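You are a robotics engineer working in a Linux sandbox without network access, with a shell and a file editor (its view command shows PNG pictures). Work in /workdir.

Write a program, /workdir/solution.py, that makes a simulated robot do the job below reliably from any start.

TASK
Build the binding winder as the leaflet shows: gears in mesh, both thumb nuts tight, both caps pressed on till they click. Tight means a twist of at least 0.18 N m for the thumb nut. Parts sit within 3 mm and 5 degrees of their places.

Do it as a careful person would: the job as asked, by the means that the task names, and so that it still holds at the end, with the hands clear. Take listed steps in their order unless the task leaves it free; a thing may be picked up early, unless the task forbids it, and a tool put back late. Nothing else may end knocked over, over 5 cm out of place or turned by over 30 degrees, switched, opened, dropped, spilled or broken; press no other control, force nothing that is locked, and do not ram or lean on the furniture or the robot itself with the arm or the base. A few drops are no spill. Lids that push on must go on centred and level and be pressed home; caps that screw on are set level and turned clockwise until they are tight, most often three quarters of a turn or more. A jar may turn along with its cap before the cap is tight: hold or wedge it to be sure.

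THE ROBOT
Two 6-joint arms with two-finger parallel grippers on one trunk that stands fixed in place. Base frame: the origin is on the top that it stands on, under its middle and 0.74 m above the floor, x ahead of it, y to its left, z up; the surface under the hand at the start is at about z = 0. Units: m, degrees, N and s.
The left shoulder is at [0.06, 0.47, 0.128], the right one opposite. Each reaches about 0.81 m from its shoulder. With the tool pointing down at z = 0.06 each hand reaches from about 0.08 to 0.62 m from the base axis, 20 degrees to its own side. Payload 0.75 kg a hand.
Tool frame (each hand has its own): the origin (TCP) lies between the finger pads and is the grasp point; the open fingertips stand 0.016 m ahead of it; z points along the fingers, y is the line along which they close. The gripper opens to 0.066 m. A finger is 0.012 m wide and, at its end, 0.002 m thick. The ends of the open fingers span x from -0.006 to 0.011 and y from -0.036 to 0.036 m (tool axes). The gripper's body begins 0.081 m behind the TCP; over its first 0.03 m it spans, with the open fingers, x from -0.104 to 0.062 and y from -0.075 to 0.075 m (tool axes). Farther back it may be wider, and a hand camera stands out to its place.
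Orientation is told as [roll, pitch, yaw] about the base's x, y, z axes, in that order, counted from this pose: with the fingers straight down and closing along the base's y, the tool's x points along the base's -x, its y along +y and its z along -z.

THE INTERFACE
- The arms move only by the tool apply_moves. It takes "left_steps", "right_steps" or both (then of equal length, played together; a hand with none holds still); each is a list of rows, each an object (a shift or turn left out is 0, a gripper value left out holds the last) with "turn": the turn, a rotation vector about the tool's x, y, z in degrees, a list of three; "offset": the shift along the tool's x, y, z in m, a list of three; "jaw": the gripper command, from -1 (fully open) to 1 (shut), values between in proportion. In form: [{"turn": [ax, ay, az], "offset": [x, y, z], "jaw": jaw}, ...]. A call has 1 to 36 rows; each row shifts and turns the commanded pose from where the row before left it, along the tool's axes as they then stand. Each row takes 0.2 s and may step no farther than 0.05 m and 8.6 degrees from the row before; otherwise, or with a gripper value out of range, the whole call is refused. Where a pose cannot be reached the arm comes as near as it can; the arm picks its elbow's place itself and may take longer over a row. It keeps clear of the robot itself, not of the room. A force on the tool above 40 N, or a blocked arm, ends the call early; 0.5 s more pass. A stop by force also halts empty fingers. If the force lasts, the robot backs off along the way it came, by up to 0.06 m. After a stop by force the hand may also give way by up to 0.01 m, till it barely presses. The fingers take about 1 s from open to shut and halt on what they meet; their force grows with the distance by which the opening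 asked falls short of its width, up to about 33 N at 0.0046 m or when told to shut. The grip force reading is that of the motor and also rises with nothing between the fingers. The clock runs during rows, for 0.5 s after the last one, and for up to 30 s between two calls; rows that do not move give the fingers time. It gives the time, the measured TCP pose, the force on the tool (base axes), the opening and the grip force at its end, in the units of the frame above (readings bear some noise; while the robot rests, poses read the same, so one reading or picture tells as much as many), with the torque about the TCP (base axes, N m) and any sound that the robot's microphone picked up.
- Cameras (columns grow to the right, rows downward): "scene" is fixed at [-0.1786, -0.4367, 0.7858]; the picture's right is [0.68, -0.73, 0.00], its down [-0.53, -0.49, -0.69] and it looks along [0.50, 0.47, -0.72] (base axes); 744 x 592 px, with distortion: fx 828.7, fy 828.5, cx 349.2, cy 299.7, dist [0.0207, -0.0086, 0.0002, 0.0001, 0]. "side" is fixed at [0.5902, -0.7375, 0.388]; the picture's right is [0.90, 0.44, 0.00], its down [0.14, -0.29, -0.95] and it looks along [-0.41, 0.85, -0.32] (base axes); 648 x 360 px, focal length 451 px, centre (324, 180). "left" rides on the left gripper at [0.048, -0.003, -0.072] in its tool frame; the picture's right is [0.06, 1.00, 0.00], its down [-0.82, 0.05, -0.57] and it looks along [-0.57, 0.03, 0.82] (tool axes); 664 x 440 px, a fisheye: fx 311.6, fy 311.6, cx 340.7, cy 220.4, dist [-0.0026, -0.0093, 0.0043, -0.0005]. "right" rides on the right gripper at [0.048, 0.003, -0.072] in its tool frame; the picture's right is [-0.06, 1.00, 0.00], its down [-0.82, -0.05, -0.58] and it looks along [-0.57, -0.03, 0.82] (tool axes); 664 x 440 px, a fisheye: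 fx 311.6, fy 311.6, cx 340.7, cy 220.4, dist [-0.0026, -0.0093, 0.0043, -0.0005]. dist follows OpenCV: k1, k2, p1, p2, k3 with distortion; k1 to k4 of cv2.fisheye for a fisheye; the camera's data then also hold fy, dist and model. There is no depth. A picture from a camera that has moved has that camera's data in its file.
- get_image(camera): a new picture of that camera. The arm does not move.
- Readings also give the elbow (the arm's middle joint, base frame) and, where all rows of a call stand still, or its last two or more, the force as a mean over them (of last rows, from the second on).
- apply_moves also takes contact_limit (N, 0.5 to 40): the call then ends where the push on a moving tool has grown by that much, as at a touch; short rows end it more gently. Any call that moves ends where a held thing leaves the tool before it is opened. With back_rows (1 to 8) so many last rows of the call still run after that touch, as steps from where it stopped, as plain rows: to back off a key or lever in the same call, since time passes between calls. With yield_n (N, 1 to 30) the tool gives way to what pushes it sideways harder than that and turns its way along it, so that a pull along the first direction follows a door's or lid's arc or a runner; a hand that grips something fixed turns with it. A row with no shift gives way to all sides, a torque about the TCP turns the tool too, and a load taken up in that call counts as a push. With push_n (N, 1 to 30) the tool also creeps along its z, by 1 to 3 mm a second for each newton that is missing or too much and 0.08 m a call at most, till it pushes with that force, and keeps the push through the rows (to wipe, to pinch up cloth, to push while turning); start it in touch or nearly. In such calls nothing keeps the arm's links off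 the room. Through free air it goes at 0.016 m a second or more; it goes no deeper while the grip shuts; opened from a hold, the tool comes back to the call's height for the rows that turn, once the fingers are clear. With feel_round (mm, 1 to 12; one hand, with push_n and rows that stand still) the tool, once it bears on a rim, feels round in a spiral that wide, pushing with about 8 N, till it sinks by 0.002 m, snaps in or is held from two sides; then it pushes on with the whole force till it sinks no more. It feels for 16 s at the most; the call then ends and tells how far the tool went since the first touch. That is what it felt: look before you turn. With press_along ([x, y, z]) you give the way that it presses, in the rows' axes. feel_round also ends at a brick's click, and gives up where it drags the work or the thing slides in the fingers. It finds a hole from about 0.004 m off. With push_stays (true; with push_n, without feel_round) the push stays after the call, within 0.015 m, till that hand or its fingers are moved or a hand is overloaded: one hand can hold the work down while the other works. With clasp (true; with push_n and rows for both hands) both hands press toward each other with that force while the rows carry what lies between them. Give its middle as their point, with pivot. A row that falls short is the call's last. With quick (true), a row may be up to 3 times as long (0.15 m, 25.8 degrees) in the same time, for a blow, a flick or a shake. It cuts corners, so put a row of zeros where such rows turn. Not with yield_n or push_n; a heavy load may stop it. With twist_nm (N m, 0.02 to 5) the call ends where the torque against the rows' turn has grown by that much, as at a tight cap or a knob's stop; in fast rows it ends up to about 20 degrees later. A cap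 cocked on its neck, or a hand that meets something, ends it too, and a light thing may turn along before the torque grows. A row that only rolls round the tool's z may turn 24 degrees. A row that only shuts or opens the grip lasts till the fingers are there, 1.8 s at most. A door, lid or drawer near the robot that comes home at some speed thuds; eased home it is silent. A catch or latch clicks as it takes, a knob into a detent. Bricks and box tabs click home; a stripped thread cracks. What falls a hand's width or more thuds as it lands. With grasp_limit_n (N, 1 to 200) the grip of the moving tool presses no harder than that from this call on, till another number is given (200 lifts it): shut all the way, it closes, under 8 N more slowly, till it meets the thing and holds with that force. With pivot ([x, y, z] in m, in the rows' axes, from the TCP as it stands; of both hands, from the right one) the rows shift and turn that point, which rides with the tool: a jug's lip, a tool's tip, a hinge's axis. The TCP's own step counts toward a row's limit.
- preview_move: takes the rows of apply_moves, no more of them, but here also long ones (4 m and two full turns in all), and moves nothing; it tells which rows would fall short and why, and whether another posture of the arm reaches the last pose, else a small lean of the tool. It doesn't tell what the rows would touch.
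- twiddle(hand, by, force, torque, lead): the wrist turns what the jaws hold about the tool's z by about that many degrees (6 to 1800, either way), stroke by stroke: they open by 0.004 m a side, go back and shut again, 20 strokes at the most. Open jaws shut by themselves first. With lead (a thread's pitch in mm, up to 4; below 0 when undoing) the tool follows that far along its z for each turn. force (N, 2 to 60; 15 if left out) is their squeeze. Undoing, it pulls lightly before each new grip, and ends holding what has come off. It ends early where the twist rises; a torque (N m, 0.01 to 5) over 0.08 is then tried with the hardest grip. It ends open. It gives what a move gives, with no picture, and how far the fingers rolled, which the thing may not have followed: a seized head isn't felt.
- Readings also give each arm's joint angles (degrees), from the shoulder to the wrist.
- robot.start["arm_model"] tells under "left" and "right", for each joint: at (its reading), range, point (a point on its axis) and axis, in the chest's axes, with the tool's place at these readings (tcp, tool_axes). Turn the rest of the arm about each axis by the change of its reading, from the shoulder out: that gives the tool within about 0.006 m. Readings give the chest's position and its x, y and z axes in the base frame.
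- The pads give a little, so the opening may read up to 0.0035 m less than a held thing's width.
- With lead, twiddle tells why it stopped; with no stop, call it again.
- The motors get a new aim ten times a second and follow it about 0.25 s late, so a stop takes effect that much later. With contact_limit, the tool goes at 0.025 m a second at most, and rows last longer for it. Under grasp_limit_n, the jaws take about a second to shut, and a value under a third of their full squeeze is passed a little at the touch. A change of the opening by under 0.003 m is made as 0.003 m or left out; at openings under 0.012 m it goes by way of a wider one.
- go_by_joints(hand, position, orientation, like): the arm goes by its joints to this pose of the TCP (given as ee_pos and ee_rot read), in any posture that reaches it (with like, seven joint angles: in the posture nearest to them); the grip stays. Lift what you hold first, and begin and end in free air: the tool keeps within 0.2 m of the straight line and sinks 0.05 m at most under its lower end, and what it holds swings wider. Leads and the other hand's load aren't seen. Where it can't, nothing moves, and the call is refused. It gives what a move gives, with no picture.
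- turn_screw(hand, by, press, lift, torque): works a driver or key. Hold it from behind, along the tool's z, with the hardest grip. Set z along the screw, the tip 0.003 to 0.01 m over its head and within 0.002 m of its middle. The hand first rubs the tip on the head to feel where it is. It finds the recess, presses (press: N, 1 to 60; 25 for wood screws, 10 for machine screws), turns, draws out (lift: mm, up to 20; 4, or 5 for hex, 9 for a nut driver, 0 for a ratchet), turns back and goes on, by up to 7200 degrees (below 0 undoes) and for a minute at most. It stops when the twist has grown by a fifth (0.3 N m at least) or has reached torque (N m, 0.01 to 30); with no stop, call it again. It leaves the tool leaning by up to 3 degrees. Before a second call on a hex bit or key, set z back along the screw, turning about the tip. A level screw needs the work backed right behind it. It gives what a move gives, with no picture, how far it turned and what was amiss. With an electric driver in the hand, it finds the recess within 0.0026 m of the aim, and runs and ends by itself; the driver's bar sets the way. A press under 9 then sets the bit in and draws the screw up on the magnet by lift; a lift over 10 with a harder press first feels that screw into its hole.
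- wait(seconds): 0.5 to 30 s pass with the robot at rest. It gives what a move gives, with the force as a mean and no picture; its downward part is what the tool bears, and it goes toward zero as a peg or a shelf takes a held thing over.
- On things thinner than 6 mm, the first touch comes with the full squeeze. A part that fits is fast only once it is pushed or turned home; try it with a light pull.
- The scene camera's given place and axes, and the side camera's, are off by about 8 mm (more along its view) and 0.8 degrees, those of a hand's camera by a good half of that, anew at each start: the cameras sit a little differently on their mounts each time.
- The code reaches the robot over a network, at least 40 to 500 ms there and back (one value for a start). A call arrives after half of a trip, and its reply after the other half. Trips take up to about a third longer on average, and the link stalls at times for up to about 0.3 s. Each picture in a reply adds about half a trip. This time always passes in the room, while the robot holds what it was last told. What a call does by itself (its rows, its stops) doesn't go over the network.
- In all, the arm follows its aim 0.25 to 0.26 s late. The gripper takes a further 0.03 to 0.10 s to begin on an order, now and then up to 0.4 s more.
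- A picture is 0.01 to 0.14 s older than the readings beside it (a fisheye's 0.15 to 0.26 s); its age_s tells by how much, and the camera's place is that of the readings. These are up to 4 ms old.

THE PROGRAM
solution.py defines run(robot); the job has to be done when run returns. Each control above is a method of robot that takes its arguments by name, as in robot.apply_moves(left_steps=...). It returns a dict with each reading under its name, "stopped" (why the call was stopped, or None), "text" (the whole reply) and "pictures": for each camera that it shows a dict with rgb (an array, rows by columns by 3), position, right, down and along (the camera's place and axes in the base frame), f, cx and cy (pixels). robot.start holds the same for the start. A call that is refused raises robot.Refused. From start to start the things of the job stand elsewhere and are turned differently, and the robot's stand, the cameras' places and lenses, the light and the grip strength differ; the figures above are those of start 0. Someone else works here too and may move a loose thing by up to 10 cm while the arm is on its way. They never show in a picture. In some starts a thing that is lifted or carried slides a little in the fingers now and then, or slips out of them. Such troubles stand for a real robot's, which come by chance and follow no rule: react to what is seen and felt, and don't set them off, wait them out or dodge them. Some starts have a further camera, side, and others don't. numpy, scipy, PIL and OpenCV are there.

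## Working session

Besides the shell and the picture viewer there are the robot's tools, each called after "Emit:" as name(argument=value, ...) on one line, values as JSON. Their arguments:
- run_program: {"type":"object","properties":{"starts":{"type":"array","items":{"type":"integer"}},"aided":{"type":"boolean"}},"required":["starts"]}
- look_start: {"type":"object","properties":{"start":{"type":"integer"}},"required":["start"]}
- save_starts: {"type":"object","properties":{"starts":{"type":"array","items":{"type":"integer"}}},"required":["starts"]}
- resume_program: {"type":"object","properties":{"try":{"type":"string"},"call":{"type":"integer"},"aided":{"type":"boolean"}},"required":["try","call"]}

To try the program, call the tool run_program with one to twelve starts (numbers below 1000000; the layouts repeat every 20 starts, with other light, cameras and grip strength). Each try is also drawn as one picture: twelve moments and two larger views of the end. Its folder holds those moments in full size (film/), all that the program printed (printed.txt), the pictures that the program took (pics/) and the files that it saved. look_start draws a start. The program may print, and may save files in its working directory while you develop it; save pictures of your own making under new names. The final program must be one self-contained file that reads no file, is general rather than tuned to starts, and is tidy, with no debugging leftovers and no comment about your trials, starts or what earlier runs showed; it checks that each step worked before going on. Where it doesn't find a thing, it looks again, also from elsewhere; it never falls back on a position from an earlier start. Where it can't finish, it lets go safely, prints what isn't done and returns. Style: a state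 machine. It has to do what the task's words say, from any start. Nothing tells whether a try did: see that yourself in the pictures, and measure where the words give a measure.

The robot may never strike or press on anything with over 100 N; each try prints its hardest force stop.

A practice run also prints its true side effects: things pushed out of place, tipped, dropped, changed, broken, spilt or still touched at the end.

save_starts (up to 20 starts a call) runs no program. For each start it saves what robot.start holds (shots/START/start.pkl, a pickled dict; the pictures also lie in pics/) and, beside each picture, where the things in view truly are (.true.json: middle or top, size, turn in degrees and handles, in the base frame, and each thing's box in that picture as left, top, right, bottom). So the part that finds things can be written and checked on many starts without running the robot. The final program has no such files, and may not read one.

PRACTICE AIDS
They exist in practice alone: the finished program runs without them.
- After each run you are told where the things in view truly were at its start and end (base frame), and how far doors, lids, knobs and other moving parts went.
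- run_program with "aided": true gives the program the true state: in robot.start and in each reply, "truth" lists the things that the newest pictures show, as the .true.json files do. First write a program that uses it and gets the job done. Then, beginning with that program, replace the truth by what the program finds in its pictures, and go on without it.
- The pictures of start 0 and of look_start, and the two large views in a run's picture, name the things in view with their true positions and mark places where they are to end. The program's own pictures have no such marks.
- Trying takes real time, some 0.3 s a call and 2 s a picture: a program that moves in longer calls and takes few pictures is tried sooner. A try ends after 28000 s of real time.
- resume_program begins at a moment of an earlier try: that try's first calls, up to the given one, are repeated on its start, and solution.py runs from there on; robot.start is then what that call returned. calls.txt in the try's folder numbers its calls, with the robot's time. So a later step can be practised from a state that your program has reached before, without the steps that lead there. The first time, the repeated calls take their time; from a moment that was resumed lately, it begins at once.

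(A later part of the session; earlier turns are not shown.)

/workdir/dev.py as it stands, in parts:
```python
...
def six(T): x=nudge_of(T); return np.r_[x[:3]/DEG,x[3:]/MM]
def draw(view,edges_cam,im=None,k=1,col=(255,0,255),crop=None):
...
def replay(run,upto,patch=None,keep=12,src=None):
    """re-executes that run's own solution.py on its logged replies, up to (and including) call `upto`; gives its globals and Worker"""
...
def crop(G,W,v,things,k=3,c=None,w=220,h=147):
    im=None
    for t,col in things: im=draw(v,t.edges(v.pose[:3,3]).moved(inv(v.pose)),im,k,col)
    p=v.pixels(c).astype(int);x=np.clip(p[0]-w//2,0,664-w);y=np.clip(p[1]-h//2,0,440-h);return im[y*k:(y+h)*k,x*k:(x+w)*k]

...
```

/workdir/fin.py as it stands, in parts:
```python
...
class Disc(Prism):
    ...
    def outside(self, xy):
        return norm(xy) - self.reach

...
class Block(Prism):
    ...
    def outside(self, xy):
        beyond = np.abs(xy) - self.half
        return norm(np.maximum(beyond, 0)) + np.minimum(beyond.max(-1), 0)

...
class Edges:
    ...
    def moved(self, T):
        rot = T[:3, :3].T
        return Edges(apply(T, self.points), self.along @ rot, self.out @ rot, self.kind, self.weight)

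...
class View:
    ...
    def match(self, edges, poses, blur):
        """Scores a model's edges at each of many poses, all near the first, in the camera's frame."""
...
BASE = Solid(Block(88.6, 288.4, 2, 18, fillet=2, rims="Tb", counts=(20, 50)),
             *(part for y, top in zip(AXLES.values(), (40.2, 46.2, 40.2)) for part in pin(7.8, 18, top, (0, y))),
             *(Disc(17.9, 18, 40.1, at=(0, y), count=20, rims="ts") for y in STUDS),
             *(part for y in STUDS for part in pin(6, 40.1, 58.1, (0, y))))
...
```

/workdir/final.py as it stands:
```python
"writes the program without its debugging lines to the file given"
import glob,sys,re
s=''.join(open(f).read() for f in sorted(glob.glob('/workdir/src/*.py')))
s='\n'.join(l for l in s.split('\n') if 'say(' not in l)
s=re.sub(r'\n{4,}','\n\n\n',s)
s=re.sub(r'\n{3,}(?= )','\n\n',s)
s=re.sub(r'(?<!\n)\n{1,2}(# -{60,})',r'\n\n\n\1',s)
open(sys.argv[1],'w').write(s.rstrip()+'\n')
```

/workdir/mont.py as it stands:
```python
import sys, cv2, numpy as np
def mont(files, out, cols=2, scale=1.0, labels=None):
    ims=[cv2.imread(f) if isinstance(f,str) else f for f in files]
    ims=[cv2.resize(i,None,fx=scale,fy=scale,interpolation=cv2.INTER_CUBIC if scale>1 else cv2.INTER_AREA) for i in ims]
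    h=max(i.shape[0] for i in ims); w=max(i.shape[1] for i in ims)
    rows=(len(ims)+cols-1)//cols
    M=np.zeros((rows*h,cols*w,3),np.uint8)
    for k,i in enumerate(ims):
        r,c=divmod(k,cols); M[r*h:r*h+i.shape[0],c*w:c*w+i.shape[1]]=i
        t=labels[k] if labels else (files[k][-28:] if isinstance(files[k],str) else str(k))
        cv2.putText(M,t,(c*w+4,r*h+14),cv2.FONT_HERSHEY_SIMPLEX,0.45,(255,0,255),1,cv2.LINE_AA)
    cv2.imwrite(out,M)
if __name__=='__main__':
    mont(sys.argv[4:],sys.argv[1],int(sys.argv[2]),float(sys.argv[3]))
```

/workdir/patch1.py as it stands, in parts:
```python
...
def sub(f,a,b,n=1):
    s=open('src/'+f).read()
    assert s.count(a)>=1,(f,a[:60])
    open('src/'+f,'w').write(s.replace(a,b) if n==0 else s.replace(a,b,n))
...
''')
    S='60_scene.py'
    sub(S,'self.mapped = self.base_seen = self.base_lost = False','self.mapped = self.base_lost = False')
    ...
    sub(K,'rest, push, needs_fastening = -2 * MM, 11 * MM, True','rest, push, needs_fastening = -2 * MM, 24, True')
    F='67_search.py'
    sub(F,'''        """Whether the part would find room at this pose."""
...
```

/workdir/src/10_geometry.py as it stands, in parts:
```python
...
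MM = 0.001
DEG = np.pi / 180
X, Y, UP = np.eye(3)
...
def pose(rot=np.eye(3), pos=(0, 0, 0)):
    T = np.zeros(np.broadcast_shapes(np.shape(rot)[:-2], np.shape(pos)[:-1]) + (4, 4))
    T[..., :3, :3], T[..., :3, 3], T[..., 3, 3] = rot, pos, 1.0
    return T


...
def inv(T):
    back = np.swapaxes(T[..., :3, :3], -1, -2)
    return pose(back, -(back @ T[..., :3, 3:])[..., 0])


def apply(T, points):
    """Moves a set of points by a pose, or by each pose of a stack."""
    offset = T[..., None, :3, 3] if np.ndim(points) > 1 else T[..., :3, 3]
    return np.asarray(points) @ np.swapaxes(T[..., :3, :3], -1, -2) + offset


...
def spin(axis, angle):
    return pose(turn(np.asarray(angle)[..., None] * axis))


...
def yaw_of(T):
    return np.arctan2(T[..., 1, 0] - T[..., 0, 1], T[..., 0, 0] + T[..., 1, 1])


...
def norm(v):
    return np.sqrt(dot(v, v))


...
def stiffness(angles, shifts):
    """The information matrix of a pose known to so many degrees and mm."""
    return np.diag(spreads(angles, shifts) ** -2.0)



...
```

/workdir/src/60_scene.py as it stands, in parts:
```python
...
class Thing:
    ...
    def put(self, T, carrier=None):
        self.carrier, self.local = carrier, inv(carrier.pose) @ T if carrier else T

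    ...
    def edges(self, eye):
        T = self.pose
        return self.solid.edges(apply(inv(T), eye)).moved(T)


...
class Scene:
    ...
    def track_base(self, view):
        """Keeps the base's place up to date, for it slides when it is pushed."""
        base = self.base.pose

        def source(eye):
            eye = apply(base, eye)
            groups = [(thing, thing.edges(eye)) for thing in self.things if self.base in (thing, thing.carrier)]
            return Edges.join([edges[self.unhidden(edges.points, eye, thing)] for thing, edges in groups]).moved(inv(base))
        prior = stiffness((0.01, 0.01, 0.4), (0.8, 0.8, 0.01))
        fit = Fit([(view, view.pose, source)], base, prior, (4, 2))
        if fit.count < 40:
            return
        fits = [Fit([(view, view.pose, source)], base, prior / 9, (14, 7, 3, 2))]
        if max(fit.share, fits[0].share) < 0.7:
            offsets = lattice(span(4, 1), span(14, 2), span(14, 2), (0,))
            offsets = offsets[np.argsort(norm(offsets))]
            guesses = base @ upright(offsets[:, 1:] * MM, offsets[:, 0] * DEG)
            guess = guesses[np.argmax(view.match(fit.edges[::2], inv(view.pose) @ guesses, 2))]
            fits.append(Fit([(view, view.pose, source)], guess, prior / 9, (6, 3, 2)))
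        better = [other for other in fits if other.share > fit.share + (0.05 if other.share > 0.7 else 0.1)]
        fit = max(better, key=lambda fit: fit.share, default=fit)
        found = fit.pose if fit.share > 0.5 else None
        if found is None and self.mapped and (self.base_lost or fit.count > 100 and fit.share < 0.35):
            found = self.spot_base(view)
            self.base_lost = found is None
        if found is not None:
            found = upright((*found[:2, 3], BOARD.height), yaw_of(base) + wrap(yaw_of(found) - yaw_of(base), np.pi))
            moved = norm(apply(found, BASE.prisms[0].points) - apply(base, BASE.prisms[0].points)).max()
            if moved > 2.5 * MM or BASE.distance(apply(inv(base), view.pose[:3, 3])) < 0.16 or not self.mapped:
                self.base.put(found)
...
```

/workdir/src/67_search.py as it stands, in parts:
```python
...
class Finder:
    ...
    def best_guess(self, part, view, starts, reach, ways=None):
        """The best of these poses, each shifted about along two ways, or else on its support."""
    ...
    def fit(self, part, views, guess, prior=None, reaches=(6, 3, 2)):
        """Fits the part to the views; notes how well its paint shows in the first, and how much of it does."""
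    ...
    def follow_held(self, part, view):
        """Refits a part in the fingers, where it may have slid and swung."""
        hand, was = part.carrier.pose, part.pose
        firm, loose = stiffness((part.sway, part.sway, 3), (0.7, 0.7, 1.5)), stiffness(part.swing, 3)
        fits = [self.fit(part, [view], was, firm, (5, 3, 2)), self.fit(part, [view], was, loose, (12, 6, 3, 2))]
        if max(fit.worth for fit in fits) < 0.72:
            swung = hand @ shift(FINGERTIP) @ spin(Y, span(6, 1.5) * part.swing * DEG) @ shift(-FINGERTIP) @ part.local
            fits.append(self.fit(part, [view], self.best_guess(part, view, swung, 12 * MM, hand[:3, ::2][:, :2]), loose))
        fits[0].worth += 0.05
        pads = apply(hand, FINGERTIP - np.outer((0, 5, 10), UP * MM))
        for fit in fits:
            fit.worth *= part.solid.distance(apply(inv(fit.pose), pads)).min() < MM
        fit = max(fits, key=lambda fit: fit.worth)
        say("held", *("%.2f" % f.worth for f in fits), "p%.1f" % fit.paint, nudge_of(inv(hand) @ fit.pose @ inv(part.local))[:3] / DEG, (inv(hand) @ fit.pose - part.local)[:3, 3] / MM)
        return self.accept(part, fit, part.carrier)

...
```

View /workdir/o.png

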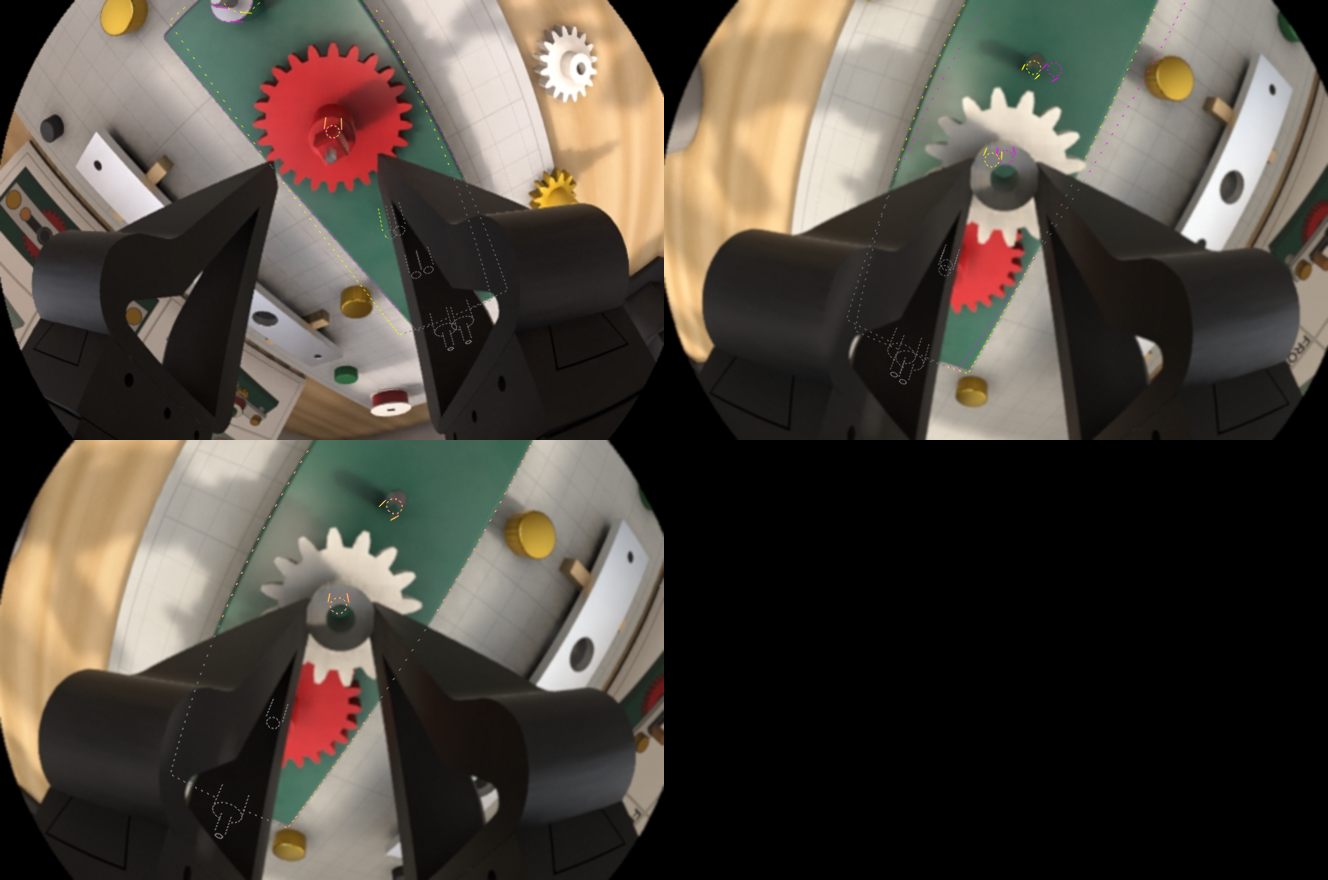

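```bash
cd /workdir && cat > t2.py <<'E'
import glob,re,collections,numpy as np
H=collections.defaultdict(list)
for d in sorted(glob.glob('runs/02[2-7]_start*')):
    part=None
    try: L=open(d+'/lines.txt').read().split('\n')
    except: continue
    for l in L:
        m=re.match(r'\d+ == (\w+) (.*) [\d.]+$',l)
        if m: part=m.group(2)
        m=re.match(r'(\d+) held ((?:-?[\d.]+ )+)p([\d.]+) (.*)',l)
        if m: H[part].append((max(map(float,m.group(2).split())),float(m.group(3)),d[5:],m.group(1),re.sub(' +',' ',m.group(4))))
for p,v in H.items():
    w=np.array([x[0] for x in v]);print(p,len(v),np.round(np.percentile(w,[0,2,10,50]),2))
    for x in sorted(v)[:7]:
        if x[0]<(0.6 if p in('middle gear','bridge plate','reel') else 0.48):print('    ',*x)
E
python3 t2.py; grep -n "BASE = " -A8 src/40_parts.py; grep -n "def outside" -B2 -A8 src/20_shapes.py | head -60
```

```text
bridge plate 94 [0.77 0.78 0.83 0.87]
large gear 79 [0.49 0.52 0.84 0.9 ]
middle gear 96 [0.48 0.49 0.82 0.86]
     0.48 0.6 027_start77 72 [-0.4 -0.5 -0.6] [ 0. 0.2 -0.3]
     0.48 0.7 027_start77 77 [-0.4 -0.7 -0.4] [ 0.1 0.1 -0.7]
     0.49 0.6 027_start77 82 [ 0.3 -0.6 0. ] [ 0.1 -0.2 -0.6]
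small gear 73 [0.7  0.75 0.79 0.85]
thumb nut 110 [0.73 0.75 0.8  0.84]
reel 50 [0.8  0.8  0.83 0.87]
crank 59 [0.6  0.65 0.72 0.78]
crank cap 51 [0.66 0.68 0.74 0.82]
reel cap 39 [0.75 0.75 0.78 0.84]
21:BASE = Solid(Block(88.6, 288.4, 2, 18, fillet=2, rims="Tb", counts=(20, 50)),
22-             *(part for y, top in zip(AXLES.values(), (40.2, 46.2, 40.2)) for part in pin(7.8, 18, top, (0, y))),
23-             *(Disc(17.9, 18, 40.1, at=(0, y), count=20, rims="ts") for y in STUDS),
24-             *(part for y in STUDS for part in pin(6, 40.1, 58.1, (0, y))))
25-PLATE = Solid(Block(40, 280.1, 0, 8.2, fillet=0.5, rims="Tb", counts=(10, 45)),
26-              *(Disc(size, 0, 8.2, at=(0, y), count=count, hole=True) for size, y, count in
27-                ((7.1, -125, 12), (21.7, -51.5, 24), (9.1, 8.8, 14), (21.7, 51.5, 24), (7.1, 125, 12))))
28-LARGE_GEAR = tall_gear(Teeth(24, (32.43, 2.72, 35.96, 1.98, 38.61, 0.88), 0, 10, rims="tb"),
29-                       31.5, 45.3, 3.9, 52)
85-        self.points = self.at + self.reach * self.normals
86-
87:    def outside(self, xy):
88-        return norm(xy) - self.reach
89-
90-    def upright_edges(self, eye):
91-        away = (eye - self.at)[:2]
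92-        spread = np.arccos(min(1.0, self.reach / (norm(away) + 1e-9)))
93-        angles = np.arctan2(away[1], away[0]) + np.array([-spread, spread])
94-        way_out = np.c_[np.cos(angles), np.sin(angles), 0 * angles]
95-        return self.at + self.reach * way_out, way_out
--
105-        self.trace(self.corners, np.roll(self.corners, -1, 0), list(counts) * 2)
106-
107:    def outside(self, xy):
108-        beyond = np.abs(xy) - self.half
109-        return norm(np.maximum(beyond, 0)) + np.minimum(beyond.max(-1), 0)
110-
111-    def upright_edges(self, eye):
112-        feet = np.pad(self.corners, ((0, 0), (0, 1)))
113-        way_out = unit(np.cross(UP, eye - self.at - feet))
114-        return feet + self.at, way_out * np.sign(dot(way_out, feet))[:, None]
115-
--
127-        self.trace(corners, np.roll(corners, -1, 0), [1] * len(corners))
128-
129:    def outside(self, xy):
130-        return norm(xy) - self.reach
131-
132-    def inside(self, xy, slack):
133-        angle, radius = wrap(np.arctan2(xy[..., 1], xy[..., 0]), self.pitch), norm(xy)
134-        width = np.interp(radius * np.cos(angle), *self.flank.T, left=1.0, right=0.0)
135-        return radius * np.abs(np.sin(angle)) < width - slack
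136-
137-
```

```bash
cd /workdir && sed -n 88,135p runs/027_start77/lines.txt | grep -v "settle\|candidate" | sed -e 's/  */ /g' | cut -c1-150; cat > t.py <<'E'
from dev import *
ims=[]
for run,upto in (('027_start77',72),('027_start74',49)):
    keep=[]
    def patch(G):
        fh=G['Finder'].follow_held
        def f(s,part,view):
            was=part.pose.copy();keep[:]=[part,view,was]
            if len(G['RR'].log)-1==upto:
                for y in (0,-2.5,2.5,-5,5,-7.5,7.5,11):
                    ft=s.fit(part,[view],was@spin(UP,y*DEG),stiffness((part.sway, part.sway, 3), (0.7, 0.7, 1.5)),(5,3,2));print(y,'%.2f'%ft.worth,six(inv(was)@ft.pose))
            return fh(s,part,view)
        G['Finder'].follow_held=f
    G,J,views,D=replay(run,upto,patch,keep=1)
    part,v,was=keep
    ims.append(crop(G,None,v,[(part,(255,0,255))],c=part.pose[:3,3]))
cv2.imwrite('o.png',np.hstack(ims))
E
python3 t.py | tail -20
```

```text
52 lower 18.8 0 [-0.2 -0.8 13.6] [ 6. 9.8 -1.6]
53 lower 13.6 0 [ 0.1 -0.8 10.1] [0.4 1.7 3.3]
54 lower 10.1 0 [-0. -0.9 6.1] [1.4 1.5 2.2]
55 lower 6.1 0 [ 0.1 -0.5 1.7] [-5.3 -6.4 -0.5]
56 lower 1.7 0 [ 0.2 -0.7 0.6] [1. 2.6 2.7]
56 seated [-0. -0.1 -0.2 0.2 -0.7 0.6] False
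58 held 0.89 0.83 p1.0 [-0.1 -0.2 -0. ] [-0. 0. -0.2]
61 == check large gear 116.1
62 on pin 0:0.93 22:0.25 p0.9
62 check [-0. -0.1 -0.3 0. -0.3 -0. ] False
62 == choose large gear 116.1
62 == prepare middle gear 116.1
62 == plan middle gear 116.1
62 left True lean 15.0 at [233. 357.3 12. ] 0.0 yaw -33.2 -64.4
62 == pick middle gear 116.1
65 follow 0.98 1.0 175 [-0. 0. 0. -0.1 -0.2 0.2]
67 follow 0.86 0.5 147 [ 0. 0.1 0. -0.1 -0. 0.4]
68 grip 18.8
70 held 0.84 0.80 p0.7 [0.1 0.4 0. ] [ 0.1 -1.1 -0.2]
70 == mount middle gear 131.8
72 base 0.86 126 [ 0.1 0.2 -0.6] True
72 held 0.48 0.43 0.42 p0.6 [-0.4 -0.5 -0.6] [ 0. 0.2 -0.3]
72 TROUBLE the middle gear has shifted in the left hand 
72 == recover middle gear 139.2
75 == mount middle gear 142.7
77 held 0.48 0.45 0.44 p0.7 [-0.4 -0.7 -0.4] [ 0.1 0.1 -0.7]
77 TROUBLE the middle gear has shifted in the left hand 
77 == recover middle gear 145.4
80 == put_aside middle gear 148.9
82 held 0.49 0.45 0.31 p0.6 [ 0.3 -0.6 0. ] [ 0.1 -0.2 -0.6]
83 lower 26.7 0 [ 0.6 1.4 19.8] [ 0. -0.7 3.5]
84 lower 19.8 0 [ 0.7 0.8 12.5] [ 1.3 -0.2 2.8]
85 lower 12.5 0 [ 0.6 -0.3 5.3] [-0.5 -0.4 3. ]
86 lower 5.3 0 [ 1.1 -0.6 2.2] [ 1.7 -1.4 10.4]
87 lower 2.2 0 [ 1.1 -0.6 2.2] [ 0.1 -0.7 11.7]
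88 lower 2.2 4 [ 1.1 -0.6 2.2] [ 0.9 -1.1 8.4]
91 == search middle gear 171.2
93 best middle gear 0.85
95 best middle gear 0.88
95 == resume middle gear 177.3
95 == prepare middle gear 177.3
95 == plan middle gear 177.3
95 left True lean 0.0 at [296.5 285.1 12. ] 0.0 yaw -23.0 -41.5
95 == pick middle gear 177.3
97 follow 0.89 1.0 196 [-0. 0. 0. -0. -0. 0.1]
0 0.43 [ 0.25 -0.7   0.42  0.16  0.13  0.27]
-2.5 0.44 [-0.48  0.33 -3.94 -0.28 -0.12  0.56]
2.5 0.78 [-0.03 -0.01  6.67 -0.02 -0.    0.03]
-5 0.46 [-0.12 -0.12 -5.16 -0.12  0.01  0.59]
5 0.78 [-0.04 -0.05  6.69 -0.02  0.    0.05]
-7.5 0.43 [ 0.74 -1.1  -5.96  0.26  0.3   0.5 ]
7.5 0.78 [-0.05 -0.01  6.69 -0.02 -0.    0.04]
11 0.78 [-0.02 -0.04  6.71 -0.01  0.01  0.05]
mount: the middle gear has shifted in the left hand
0 0.47 [ 0.47 -0.24 -0.19  0.09  0.26  0.3 ]
-2.5 0.87 [ 0.58 -0.43 -5.06 -0.04 -0.03  0.77]
2.5 0.48 [-0.44  0.48  2.48 -0.09 -0.   -0.52]
-5 0.88 [ 0.61 -0.45 -5.06 -0.04 -0.03  0.79]
5 0.46 [ 0.11 -0.73  4.79  0.45 -0.04  0.3 ]
-7.5 0.87 [ 0.62 -0.45 -5.06 -0.04 -0.02  0.79]
7.5 0.81 [ 0.46 -0.46  9.94 -0.04 -0.03  0.8 ]
11 0.80 [ 0.45 -0.42  9.95 -0.04 -0.02  0.75]
```

```bash
cd /workdir && cat > t2.py <<'E'
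from patch1 import sub
sub('67_search.py','''            fits.append(self.fit(part, [view], self.best_guess(part, view, swung, 12 * MM, hand[:3, ::2][:, :2]), loose))
''','''            fits.append(self.fit(part, [view], self.best_guess(part, view, swung, 12 * MM, hand[:3, ::2][:, :2]), loose))
            fits += [self.fit(part, [view], was @ spin(UP, yaw), firm, (5, 3, 2)) for yaw in part.near_yaws[1:]]
''')
sub('67_search.py','where it may have slid and swung.','where it may have slid, swung and turned.')
sub('60_scene.py','''        better = [other for other in fits if other.share > fit.share + (0.05 if other.share > 0.7 else 0.1)]
''','''        better = [other for other in fits if other.share > fit.share + (0.05 if other.share > 0.7 else 0.1)
                  and on_rim(other) >= 0.7 * on_rim(fit)]
''')
sub('60_scene.py','''        prior = stiffness((0.01, 0.01, 0.4), (0.8, 0.8, 0.01))
''','''
        def on_rim(fit):
            return np.sum(fit.hits & (BASE.prisms[0].outside(fit.edges.points[:, :2]) > -3 * MM))
        prior = stiffness((0.01, 0.01, 0.4), (0.8, 0.8, 0.01))
''')
sub('60_scene.py','''"""Keeps the base's place up to date, for it slides when it is pushed."""''','''"""Keeps the base's place up to date, for it slides when it is pushed. A gear that has turned must not pass for
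        a turn of the base, so the base's own rim has to bear out a new place."""''')
E
python3 t2.py; cat > t.py <<'E'
from dev import *
import copy
def test(run,upto):
    def patch(G):
        tb=G['Scene'].track_base
        def f(s,view):
            was=s.base.pose.copy();lost=s.base_lost
            tb(s,view);old=s.base.pose.copy();lost2=s.base_lost
            if s.mapped and (norm((old-was)[:3,3])>1.5*MM or abs(yaw_of(inv(was)@old))>DEG):
                s.base.put(was);s.base_lost=lost
                g=dict(G);exec(open('src/60_scene.py').read(),g);g['say']=lambda *a:0
                g['Scene'].track_base(s,view);new=s.base.pose.copy()
                print(run,len(G['RR'].log)-1,'old',six(inv(was)@old)[2:5],'new',six(inv(was)@new)[2:5],s.base_lost)
                s.base.put(old);s.base_lost=lost2
        G['Scene'].track_base=f
    replay(run,upto,patch,keep=1)
test('027_start74',70);test('027_start76',445);test('027_start86',245)
E
time python3 t.py | tail -20
```

```text
027_start74 53 old [-4.75  4.03 -0.46] new [-0.03 -0.13 -0.1 ] False
027_start74 64 old [ 4.7  -3.72 -3.64] new [ 4.7  -3.72 -3.64] False
027_start76 362 old [1.32 2.8  0.06] new [1.32 2.8  0.06] False
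027_start76 387 old [-1.32 -2.99  0.8 ] new [-1.32 -2.99  0.8 ] False
027_start76 433 old [ 1.13  2.79 -0.53] new [ 1.13  2.79 -0.53] False
027_start76 442 old [-1.09 -3.11  0.92] new [-1.09 -3.11  0.92] False
mount: the right hand was stopped: stopped in row 21 (right hand): the held thing left the tool; the commanded pose is now the measured one
027_start86 243 old [ 0.97  2.66 -0.21] new [ 0.97  2.66 -0.21] False
real	1m25.416s
user	1m25.078s
sys	0m1.061s
```

```bash
cd /workdir && grep -n "base 0\.\|TROUBLE\|== \(mount\|fasten\|check\|pick\)\|gate" runs/027_start76/lines.txt | awk -F: '{print $2}' | awk '$1>300 && $1<470' | sed -e 's/  */ /g' | cut -c1-120; cat > t.py <<'E'
from dev import *
hist={}
def patch(G):
    tb=G['Scene'].track_base
    def f(s,view):
        was=s.base.pose.copy();tb(s,view);i=len(G['RR'].log)-1
        if i in (362,387,433,442):hist[i]=(was,s.base.pose.copy(),view)
    G['Scene'].track_base=f
G,J,views,D=replay('027_start76',445,patch,keep=1)
ims=[]
for i,(was,now,v) in hist.items():
    im=None
    for T,col in ((was,(255,0,255)),(now,(0,255,255))):
        im=draw(v,BASE.edges(apply(inv(T),v.pose[:3,3])).moved(inv(v.pose)@T),im,1,col)
    ims.append(im)
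cv2.imwrite('o.png',np.vstack([np.hstack(ims[:2]),np.hstack(ims[2:4])]))
E
python3 t.py | tail -4
```

```text
302 base 0.69 118 [-0. -0.1 0.7] True
307 == mount thumb nut 558.6
309 base 0.79 89 [-0. -0.9 -0.4] True
313 gate 9.8 [ 0.6 0.6 0.3 -0.3 1. 6.5] PASS
320 == check thumb nut 580.6
321 == fasten thumb nut 580.6
324 base 0.59 143 [-0.2 -0.5 -0.4] True
335 base 0.62 122 [ 0.2 0.4 -0.2] True
343 base 0.60 121 [-0. 0.1 0. ] True
354 base 0.62 121 [ 0. -0.2 0. ] True
362 base 0.73 120 [1.3 2.8 0.1] True
387 base 0.80 148 [-1.3 -3. 0.8] True
403 base 0.63 122 [-0.1 0. -0.6] True
414 base 0.75 152 [ 0.1 -0.1 0.8] True
433 base 0.74 121 [ 1.1 2.8 -0.5] True
442 base 0.79 149 [-1.1 -3.1 0.9] True
```

View /workdir/o.png

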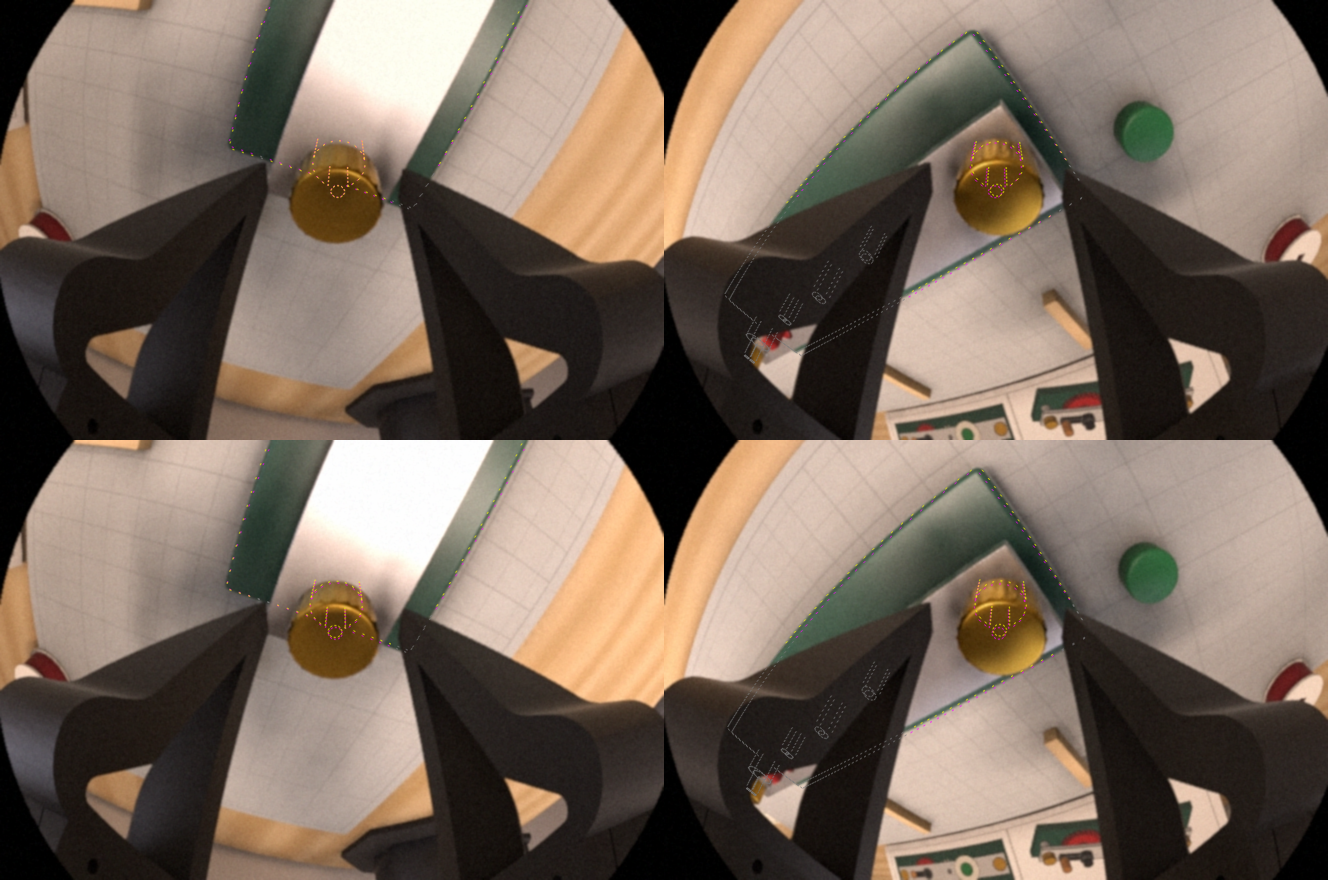

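```bash
cd /workdir && cp dv/mock.py t.py; timeout 550 python3 t.py "range(20)" | grep -c "is built"; python3 final.py fin.py; python3 lint.py fin.py; wc -l fin.py; sed -n 1,180p fin.py
```

```text
20
unused upright_edges 193 {'eye'}
unused yaws 1270 {'base'}
unused offsets 1324 {'gate'}
unused yaws 1360 {'base'}
attrs never read set()
undefined set()
attrs never set set()
2373 fin.py
"""Builds the binding winder: three gears, the bridge plate, two thumb nuts, the reel, the crank and two caps.

The hands' cameras find everything by laying models of the parts on the edges in their pictures. The grid of the project
board tells where a camera truly is, which calibrates the soft arms as they work. `Job`, at the end, is the state machine
that goes through the leaflet, checks each step, and recovers when a part has been moved, has slid or has fallen.
"""
import itertools
import typing

import cv2
import numpy as np
from scipy.spatial.transform import Rotation

MM = 0.001
DEG = np.pi / 180
X, Y, UP = np.eye(3)
FINGERS_DOWN = np.diag([-1.0, 1.0, -1.0])


class Trouble(Exception):
    """A step did not work; the job looks at the state of things and goes on from there."""


class Stopped(Trouble):
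    """The robot ended a move early."""


# ---------------------------------------------------------------- geometry
# Poses are 4 x 4 matrices. Most of these helpers also take stacks of them.

def pose(rot=np.eye(3), pos=(0, 0, 0)):
    T = np.zeros(np.broadcast_shapes(np.shape(rot)[:-2], np.shape(pos)[:-1]) + (4, 4))
    T[..., :3, :3], T[..., :3, 3], T[..., 3, 3] = rot, pos, 1.0
    return T


def shift(pos):
    return pose(pos=pos)


def inv(T):
    back = np.swapaxes(T[..., :3, :3], -1, -2)
    return pose(back, -(back @ T[..., :3, 3:])[..., 0])


def apply(T, points):
    """Moves a set of points by a pose, or by each pose of a stack."""
    offset = T[..., None, :3, 3] if np.ndim(points) > 1 else T[..., :3, 3]
    return np.asarray(points) @ np.swapaxes(T[..., :3, :3], -1, -2) + offset


def turn(vector):
    vector = np.asarray(vector, float)
    angle = norm(vector)[..., None, None] + 1e-12
    skew = np.cross(np.eye(3), vector[..., None, :]) / angle
    return np.eye(3) + np.sin(angle) * skew + (1 - np.cos(angle)) * skew @ skew


def turn_of(rot):
    return Rotation.from_matrix(rot.reshape(-1, 3, 3)).as_rotvec().reshape(rot.shape[:-1])


def spin(axis, angle):
    return pose(turn(np.asarray(angle)[..., None] * axis))


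def nudge(x):
    """The pose of a six-vector: a rotation vector, then a shift."""
    return pose(turn(x[..., :3]), x[..., 3:6])


def nudge_of(T):
    return np.concatenate([turn_of(T[..., :3, :3]), T[..., :3, 3]], -1)


def adjoint(T):
    """Carries a small six-vector from the frame T into the frame that T is given in."""
    rot = T[:3, :3]
    return np.block([[rot, 0 * rot], [np.cross(np.eye(3), T[:3, 3]) @ rot, rot]])


def between(A, B, share):
    """Poses on the straight way from A to B."""
    share = np.asarray(share)[..., None]
    return pose(A[:3, :3] @ turn(share * turn_of(A[:3, :3].T @ B[:3, :3])), A[:3, 3] + share * (B - A)[:3, 3])


def eased(steps):
    """Shares of a way that start and end slowly and never rise by more than one step."""
    count = int(np.ceil(1.7 * steps + 1e-6))
    share = np.arange(1, count + 1) / count
    return share - 0.7 * np.sin(2 * np.pi * share) / (2 * np.pi)


def upright(pos=(0, 0, 0), yaw=0.0):
    return shift(pos) @ spin(UP, yaw)


def frame(axes, pos):
    """The pose whose axes come nearest to three rounded ones."""
    u, _, v = np.linalg.svd(np.transpose(axes))
    return pose(u @ v, pos)


def yaw_of(T):
    return np.arctan2(T[..., 1, 0] - T[..., 0, 1], T[..., 0, 0] + T[..., 1, 1])


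def tilt_of(T):
    return np.arccos(np.clip(T[..., 2, 2], -1, 1))


def fallen(T):
    return tilt_of(T) > 50 * DEG


def footing(T):
    """The axes of the plane that a thing at this pose rests on: its own, or level ones if it has fallen over."""
    return np.eye(3) if fallen(T) else T[:3, :3]


def wrap(angle, period=2 * np.pi):
    return (angle + period / 2) % period - period / 2


def norm(v):
    return np.sqrt(dot(v, v))


def unit(v):
    return v / (norm(v)[..., None] + 1e-12)


def dot(a, b):
    return np.einsum("...i,...i", a, b)


def angle_about(axis, a, b):
    """The turn about an axis that takes a towards b."""
    return np.arctan2(dot(axis, np.cross(a, b)), dot(a, b) - dot(a, axis) * dot(b, axis))


def lattice(*axes):
    return np.array(list(itertools.product(*axes)), float)


def span(half, step):
    """Evenly spaced values from -half to half, with zero among them."""
    count = int(half / step + 1e-9)
    return step * np.arange(-count, count + 1)


def circle(radius, count=16):
    return apply(spin(UP, np.arange(count) * 2 * np.pi / count), X * radius)


def ramp(value, zero, one):
    return np.clip((value - zero) / (one - zero), 0, 1)


def spreads(angles, shifts):
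    """A six-vector of degrees and mm."""
    return np.r_[np.broadcast_to(angles, 3) * DEG, np.broadcast_to(shifts, 3) * MM]


def stiffness(angles, shifts):
    """The information matrix of a pose known to so many degrees and mm."""
    return np.diag(spreads(angles, shifts) ** -2.0)


# ---------------------------------------------------------------- shapes
# A thing is a stack of upright prisms. Their dimensions are given in mm.

class Prism:
    """An outline drawn up from z0 to z1, with rims rounded by `fillet`. `rims` names the edges that show: top, bottom
    and sides; a capital stands for one that shows only as a part of the outline."""

    def __init__(self, z0, z1, at=(0, 0), fillet=0.0, hole=False, rims="tbs"):
        self.z0, self.z1, self.fillet = z0 * MM, z1 * MM, fillet * MM
        self.at = np.array([at[0], at[1], 0.0]) * MM
```

```bash
cd /workdir && cat src/70_plan.py src/40_parts.py
```

```text
# ---------------------------------------------------------------- planning

class Move(typing.NamedTuple):
    """An arm, its tool's pose in the part's frame, and where the part is to go."""
    arm: Arm
    grasp: np.ndarray
    goal: np.ndarray
    to_seat: bool


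class Planner:
    def __init__(self, scene, arms):
        self.scene, self.arms = scene, arms
        self.shunned = []

    def effort(self, arm, tools, lift=UP * 45 * MM):
        """Grows as the arm comes to be stretched or twisted, and near poses that have failed it; endless where it
        cannot work or lift."""
        q = arm.calibration.joints(tools) / DEG
        cost = (np.maximum(55 - q[..., 2], 0) / 15) ** 2 + (q[..., 3] / 50) ** 2 + (q[..., 5] / 130) ** 2
        able = (arm.room(tools) > 2 * DEG) & (arm.room(shift(lift) @ tools) > 0)
        for other, tool in self.shunned:
            if other is arm:
                offset = nudge_of(inv(tool) @ tools)
                cost = cost + 8 * ((norm(offset[..., :3]) < 22 * DEG) & (norm(offset[..., 3:]) < 20 * MM))
        return np.where(able, cost, np.inf)

    def crowding(self, part, place, grasp):
        """Grows as the open hand comes near other things when it takes or leaves the part at this place."""
        hand = apply(place @ grasp, hand_points(part.opening()))
        free = [self.scene.clearance(hand + footing(place)[:, 2] * up * MM, part) for up in (3, 12, 25, 45)]
        if min(free) < 1.5 * MM:
            return np.inf
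        return (max(12 * MM - min(free[1:]), 0) / (4 * MM)) ** 2 + 30 * (min(free) < 4.2 * MM)

    def best_goal(self, arm, part, grasp, goals, bound=np.inf):
        """The goal that is easiest with this grasp, and its cost, if that is below the bound."""
        best, efforts = None, 2 * self.effort(arm, goals @ grasp)
        for choice in np.argsort(efforts):
            if efforts[choice] >= bound:
                break
            cost = efforts[choice] + self.crowding(part, goals[choice], grasp)
            if cost < bound:
                best, bound = goals[choice], cost
        return best, bound

    def leg(self, part, start, goals, to_seat, choices=None):
        """The easiest way to take the part from one place to one of the goals with a single grasp."""
        grasps, leans = choices or part.grasps(part.leans)
        best, least = None, np.inf
        for arm in self.arms:
            takings = (leans / (15 * DEG)) ** 2 + self.effort(arm, start @ grasps, footing(start)[:, 2] * part.headroom())
            hopes = takings + 2 * self.effort(arm, goals @ grasps[:, None]).min(1)
            for index in np.argsort(hopes):
                if hopes[index] >= least:
                    break
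                taking = takings[index] + self.crowding(part, start, grasps[index])
                if taking < least:
                    goal, cost = self.best_goal(arm, part, grasps[index], goals, least - taking)
                    if goal is not None:
                        best, least = Move(arm, grasps[index], goal, to_seat), taking + cost
        return best, least

    def spots(self, part, nearness):
        """Upright poses at free places on the board, the nearest places first."""
        places = apply(self.scene.board.pose, lattice(span(120, 15), span(330, 30), (12,)) * MM)
        ring = circle(part.solid.reach + 12 * MM)
        outline = np.vstack([ring, ring / 2, np.zeros(3)]) + UP * 11 * MM
        for place in places[np.argsort(nearness(places))]:
            if self.scene.clearance(outline + place, part) > 10 * MM:
                yield upright(place, np.arange(12) * np.pi / 6)

    def handy_spots(self, part):
        """A few free spots that both arms reach well."""
        def reach_of_both(places):
            return np.max([norm((places - arm.chain.points[1])[:, :2]) for arm in self.arms], 0)
        return itertools.islice(self.spots(part, reach_of_both), 0, 18, 3)

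    def route(self, part):
        """The next move, if any: straight to the seat where that is easy, else to a spot where it can be taken anew."""
        seats = part.seats(self.scene.base)
        best, least = self.leg(part, part.pose, seats, True)
        if least < 10:
            return best
        for spot in self.handy_spots(part):
            first, cost = self.leg(part, part.pose, spot, False)
            if first and cost + 5 < least:
                cost += 5 + self.leg(part, first.goal, seats, True)[1]
                if cost < least:
                    best, least = first, cost
        return best

    def righting(self, part):
        """A move that sets a fallen part down so that it drops onto its foot, or onto its side if it lies on its head.
        Where the hand has no room for that, one that brings it to a free spot as it lies."""
        if not part.tumble.tilts:
            return None
        tilt, slopes = tilt_of(part.pose), (part.pose @ part.pivots())[:, 2, :2]
        pivots = part.pivots()[slopes[:, 0] + np.abs(slopes[:, 1]) < np.min(slopes[:, 0] + np.abs(slopes[:, 1])) + 0.15]
        nearby = itertools.islice(self.spots(part, lambda places: norm(places - part.pose[:3, 3])), 0, 12, 4)
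        spots = [*nearby, *self.handy_spots(part)]
        for turned, places in ((90 * DEG if tilt > 140 * DEG else 22 * DEG, spots), (tilt, spots[3:])):
            legs = [self.leg(part, part.pose, spot @ part.lying(pivot, turned), False,
                             part.pivot_grasps(pivot, (tilt + turned) / 2)) for spot in places for pivot in pivots]
            move, cost = min(legs, key=lambda leg: leg[1], default=(None, np.inf))
            say("righting", tilt / DEG, turned / DEG, cost, len(pivots))
            if cost < 60:
                return move
        return None

    def nearby_spot(self, arm):
        """A free place where the arm can put down what it holds: upright, else as it is held, else from a little above."""
        part = arm.load
        spots = itertools.islice(self.spots(part, lambda places: norm(places - part.pose[:3, 3])), 60)
        lies = np.eye(4), part.grounded(pose(part.pose[:3, :3]))
        for rise, lie, spot in itertools.product((0, 6 * MM, 12 * MM), lies, spots):
            goal = self.best_goal(arm, part, inv(part.local), spot @ shift(UP * rise) @ lie, 8 + rise / MM)[0]
            if goal is not None:
                return goal
        raise Trouble(f"found no place to put the {part.name} down")

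    def easiest(self, tools, part):
        """The arm, and the one of these poses at a part, that suit each other best."""
        costs = np.array([self.effort(arm, tools) for arm in self.arms])
        if not np.isfinite(costs).any():
            raise Trouble(f"cannot get at the {part.name} from above")
        arm, index = np.unravel_index(np.argmin(costs), costs.shape)
        return self.arms[arm], tools[index]

    def from_above(self, part):
        """The arm and the grasp that best work on a seated part with the fingers straight down."""
        return self.easiest(self.scene.base.pose @ shift(part.seat) @ part.grasps((0,))[0], part)

    def hook(self, plate):
        """The arm and the pose to drag the plate with: where the hand has room, and the plate is nearest the base."""
        tools = plate.hooks()
        tools = tools[[self.scene.clearance(apply(tool, hand_points(0)), plate) > 0 for tool in tools]]
        aside = np.abs(apply(inv(self.scene.base.pose) @ tools, FINGERTIP)[:, 0])
        return self.easiest(tools[aside < aside.min(initial=1) + 4 * MM], plate)

    def way(self, arm, goal, gap):
        """Tool poses up, across and down to a goal. A load goes as low as is safe, an empty hand above all parts."""
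        start, load = arm.tool, arm.load
        points = hand_points(gap)
        lowest = min(start[2, 3], goal[2, 3])
        if load:
            points = np.vstack([points, apply(load.local, load.solid.rims)])
        elif norm((goal - start)[:2, 3]) > 40 * MM:
            lowest = max(lowest, 0.11)
        paths = [np.concatenate([[start], across]) for across in (arm.sweep(start, goal), arm.swing(start, goal))]
        if not self.scene.mapped:
            return next(filter(arm.allows, paths), paths[0])[1:]
        for margin, level, path in itertools.product((14 * MM, 6 * MM), np.arange(lowest, 0.26, 12 * MM), paths):
            path = arm.raised(path, level)
            dense = np.linspace(apply(path[:-1], points), apply(path[1:], points), 3)
            if arm.allows(path) and self.scene.clearance(dense, load) > margin:
                return np.concatenate([arm.line(start, path[0], 15 * MM), path[1:], arm.line(path[-1], goal, 15 * MM)])
        raise Trouble(f"found no free way for the {arm.side} hand")

# ---------------------------------------------------------------- the kit, the board and the hand

AXLES = {"large gear": -51.5, "middle gear": 9.0, "small gear": 51.5}
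STUDS = (-125.0, 125.0)


def pin(diameter, z0, z1, at):
    """A steel pin with a chamfered tip."""
    return (Disc(diameter, z0, z1 - 1, at=at, rims="s"), Disc(diameter - 2, z1 - 1, z1, at=at, count=10, rims="t"))


def tall_gear(teeth, hub_top, square_top, peg, peg_top):
    return Solid(teeth, Disc(19.6, 10, hub_top, count=32, fillet=0.5),
                 Block(10, 10, hub_top, square_top - 2, counts=(4, 4)),
                 Block(8.2, 8.2, square_top - 2, square_top, counts=(3, 3), rims="T"),
                 Disc(peg, square_top, peg_top, count=12, fillet=0.8, rims="Ts"))


BOARD = Solid(Block(320, 760, 0, 12, counts=(30, 70), rims="t"))
BASE = Solid(Block(88.6, 288.4, 2, 18, fillet=2, rims="Tb", counts=(20, 50)),
             *(part for y, top in zip(AXLES.values(), (40.2, 46.2, 40.2)) for part in pin(7.8, 18, top, (0, y))),
             *(Disc(17.9, 18, 40.1, at=(0, y), count=20, rims="ts") for y in STUDS),
             *(part for y in STUDS for part in pin(6, 40.1, 58.1, (0, y))))
PLATE = Solid(Block(40, 280.1, 0, 8.2, fillet=0.5, rims="Tb", counts=(10, 45)),
              *(Disc(size, 0, 8.2, at=(0, y), count=count, hole=True) for size, y, count in
                ((7.1, -125, 12), (21.7, -51.5, 24), (9.1, 8.8, 14), (21.7, 51.5, 24), (7.1, 125, 12))))
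LARGE_GEAR = tall_gear(Teeth(24, (32.43, 2.72, 35.96, 1.98, 38.61, 0.88), 0, 10, rims="tb"),
                       31.5, 45.3, 3.9, 52)
SMALL_GEAR = tall_gear(Teeth(12, (14.28, 2.7, 17.96, 1.96, 20.48, 0.86), 0, 10, rims="tb"),
                       31.2, 55.3, 5.95, 62)
MIDDLE_GEAR = Solid(Teeth(16, (20.31, 2.68, 23.97, 2.0, 26.63, 0.93), 0, 10, rims="tb"),
                    Disc(20, 10, 20.9, count=32, fillet=0.5), Disc(8.3, 0, 20.9, count=16, hole=True))
REEL = Solid(Disc(56.1, 0, 2.05, count=48, rims="tb"), Disc(50.8, 2.05, 21.6, count=48, rims="bs"),
             Disc(56.1, 21.6, 23.66, count=48, rims="tb"),
             Block(10.67, 10.67, 0, 23.66, counts=(6, 6), hole=True))
CRANK = Solid(Disc(25.7, 0, 13.4, count=32, fillet=0.6),
              Block(10.6, 10.6, 0, 13.4, counts=(5, 5), hole=True),
              Block(41.4, 13, 0.3, 7.6, at=(30.7, 0), counts=(14, 5), fillet=0.5),
              Disc(17.8, 7.6, 40.8, at=(43.9, 0), count=24, fillet=5.4, rims="Tbs"))
NUT = Solid(Disc(25.9, 0, 15.5, count=40, fillet=0.94))
CRANK_CAP = Solid(Disc(18.6, 0, 12.8, count=40, fillet=1.3))
REEL_CAP = Solid(Disc(27.7, 0, 12.9, count=40, fillet=1.2))
STICKS = Solid(*(Block(64, 9, -12, 0, at=(0, y)) for y in (-85, 85)))
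LEAFLET = Solid(Block(315, 420, -1, 0, at=(157.5, 0), counts=(40, 40), rims="t"),
                Block(315, 434, -30, -1, at=(157.5, 0), rims=""))
LEAFLET_SLOPE = 57 * DEG
TRUNK_RADIUS = 60 * MM


def grid_lines():
    """The board's printed grid, sampled between its crossings."""
    groups = []
    for along, across, length, width in ((X, Y, 150, 370), (Y, X, 370, 150)):
        lines, marks = span(width, 20), span(length, 20)
        spots = lattice(np.r_[marks - 7, marks + 7], lines) * MM
        points = spots[:, :1] * along + spots[:, 1:] * across + UP * BOARD.height
        groups.append(Edges(points, np.tile(along, (len(points), 1)), np.tile(across, (len(points), 1)), Edges.LINE, 0.5))
    return Edges.join(groups)


GRID = grid_lines()

# A finger's edges in the tool's frame, y counted from its pad: two ends, the way out, samples.
FINGER_EDGES = (((-1.65, 0.2, 13.86), (-10.77, 2.71, -10.89), (-1, -1, 0), 16),
                ((-11.68, 2.95, -13.44), (-20.19, 5.27, -36.94), (-1, -1, 0), 14),
                ((7.99, 0.1, 15.51), (0.5, 0.0, 15.31), (0, -1, 1), 10),
                ((9.06, 3.07, 13.0), (18.41, 23.65, -33.98), (1, 0, 0), 28),
                ((7.9, 5.82, -33.12), (9.82, 6.97, -43.42), (-1, 0, 0), 10),
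                ((12.19, 7.04, -45.81), (17.92, 7.7, -51.87), (-1, 0, -1), 10),
                ((16.0, 7.76, -56.16), (6.01, 7.88, -56.07), (0, 0, 1), 12),
                ((-3.7, 13.89, -17.21), (-9.84, 21.18, -34.84), (1, 1, 0), 12))
FINGER_OUTLINE = np.array([[-32, 6, -60], [-21, 4, -37], [-2.6, -0.3, 16], [9, -0.3, 16], [10, 2.5, 16], [21, 25, -36],
                           [28, 26, -44], [31, 30, -49], [31, 120, -49], [0, 120, -75], [-32, 60, -75]]) * MM
FINGERTIP = np.array([3.0, 0.0, 15.5]) * MM
WIDE_OPEN = 66 * MM


def both_fingers(points, gap):
    return [(points + Y * gap / 2) * (1, side, 1) for side in (-1, 1)]


def finger_edges(gap):
    groups = []
    for a, b, out, count in FINGER_EDGES:
        lines = np.linspace(a, b, count) * MM
        for points, way in zip(both_fingers(lines, gap), both_fingers(np.tile(out, (count, 1)), 0)):
            groups.append(Edges(points, np.tile(unit(points[1] - points[0]), (count, 1)), unit(way), Edges.DARK))
    return Edges.join(groups)


def hand_points(gap):
    """Points on the fingers, the gripper's body and its cameras, for keeping them clear of things."""
    tip, root = np.array([[[-2, 0, 15.5], [9, 0, 15.5], [9, 3, 15.5], [-2, 3, 15.5]],
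                          [[-24, 6, -45], [21, 6, -45], [21, 30, -45], [-24, 30, -45]]]) * MM
    finger = np.linspace(tip, root, 9).reshape(-1, 3)
    body = np.vstack([lattice(span(30, 30), span(75, 25), (-65, -100)), lattice((45, 62), span(15, 15), (-62, -90)),
                      lattice((-104, -70), span(28, 28), (-85, -140)), lattice(span(35, 35), span(35, 35), (-200,))])
    return np.vstack(both_fingers(finger, gap) + [body * MM])
```

```bash
cd /workdir && rm -rf src_run028 && cp -r src src_run028 && python3 final.py solution.py && python3 -m py_compile solution.py && grep -n "say\|open(\|pickle\|traceback\|truth" solution.py; md5sum solution.py
```

```text
503:        an eye. The pose is drawn towards `centre` as hard as the information matrix `prior` says."""
fccde6e3acd8188b9dacb7145ffc8865  solution.py
```

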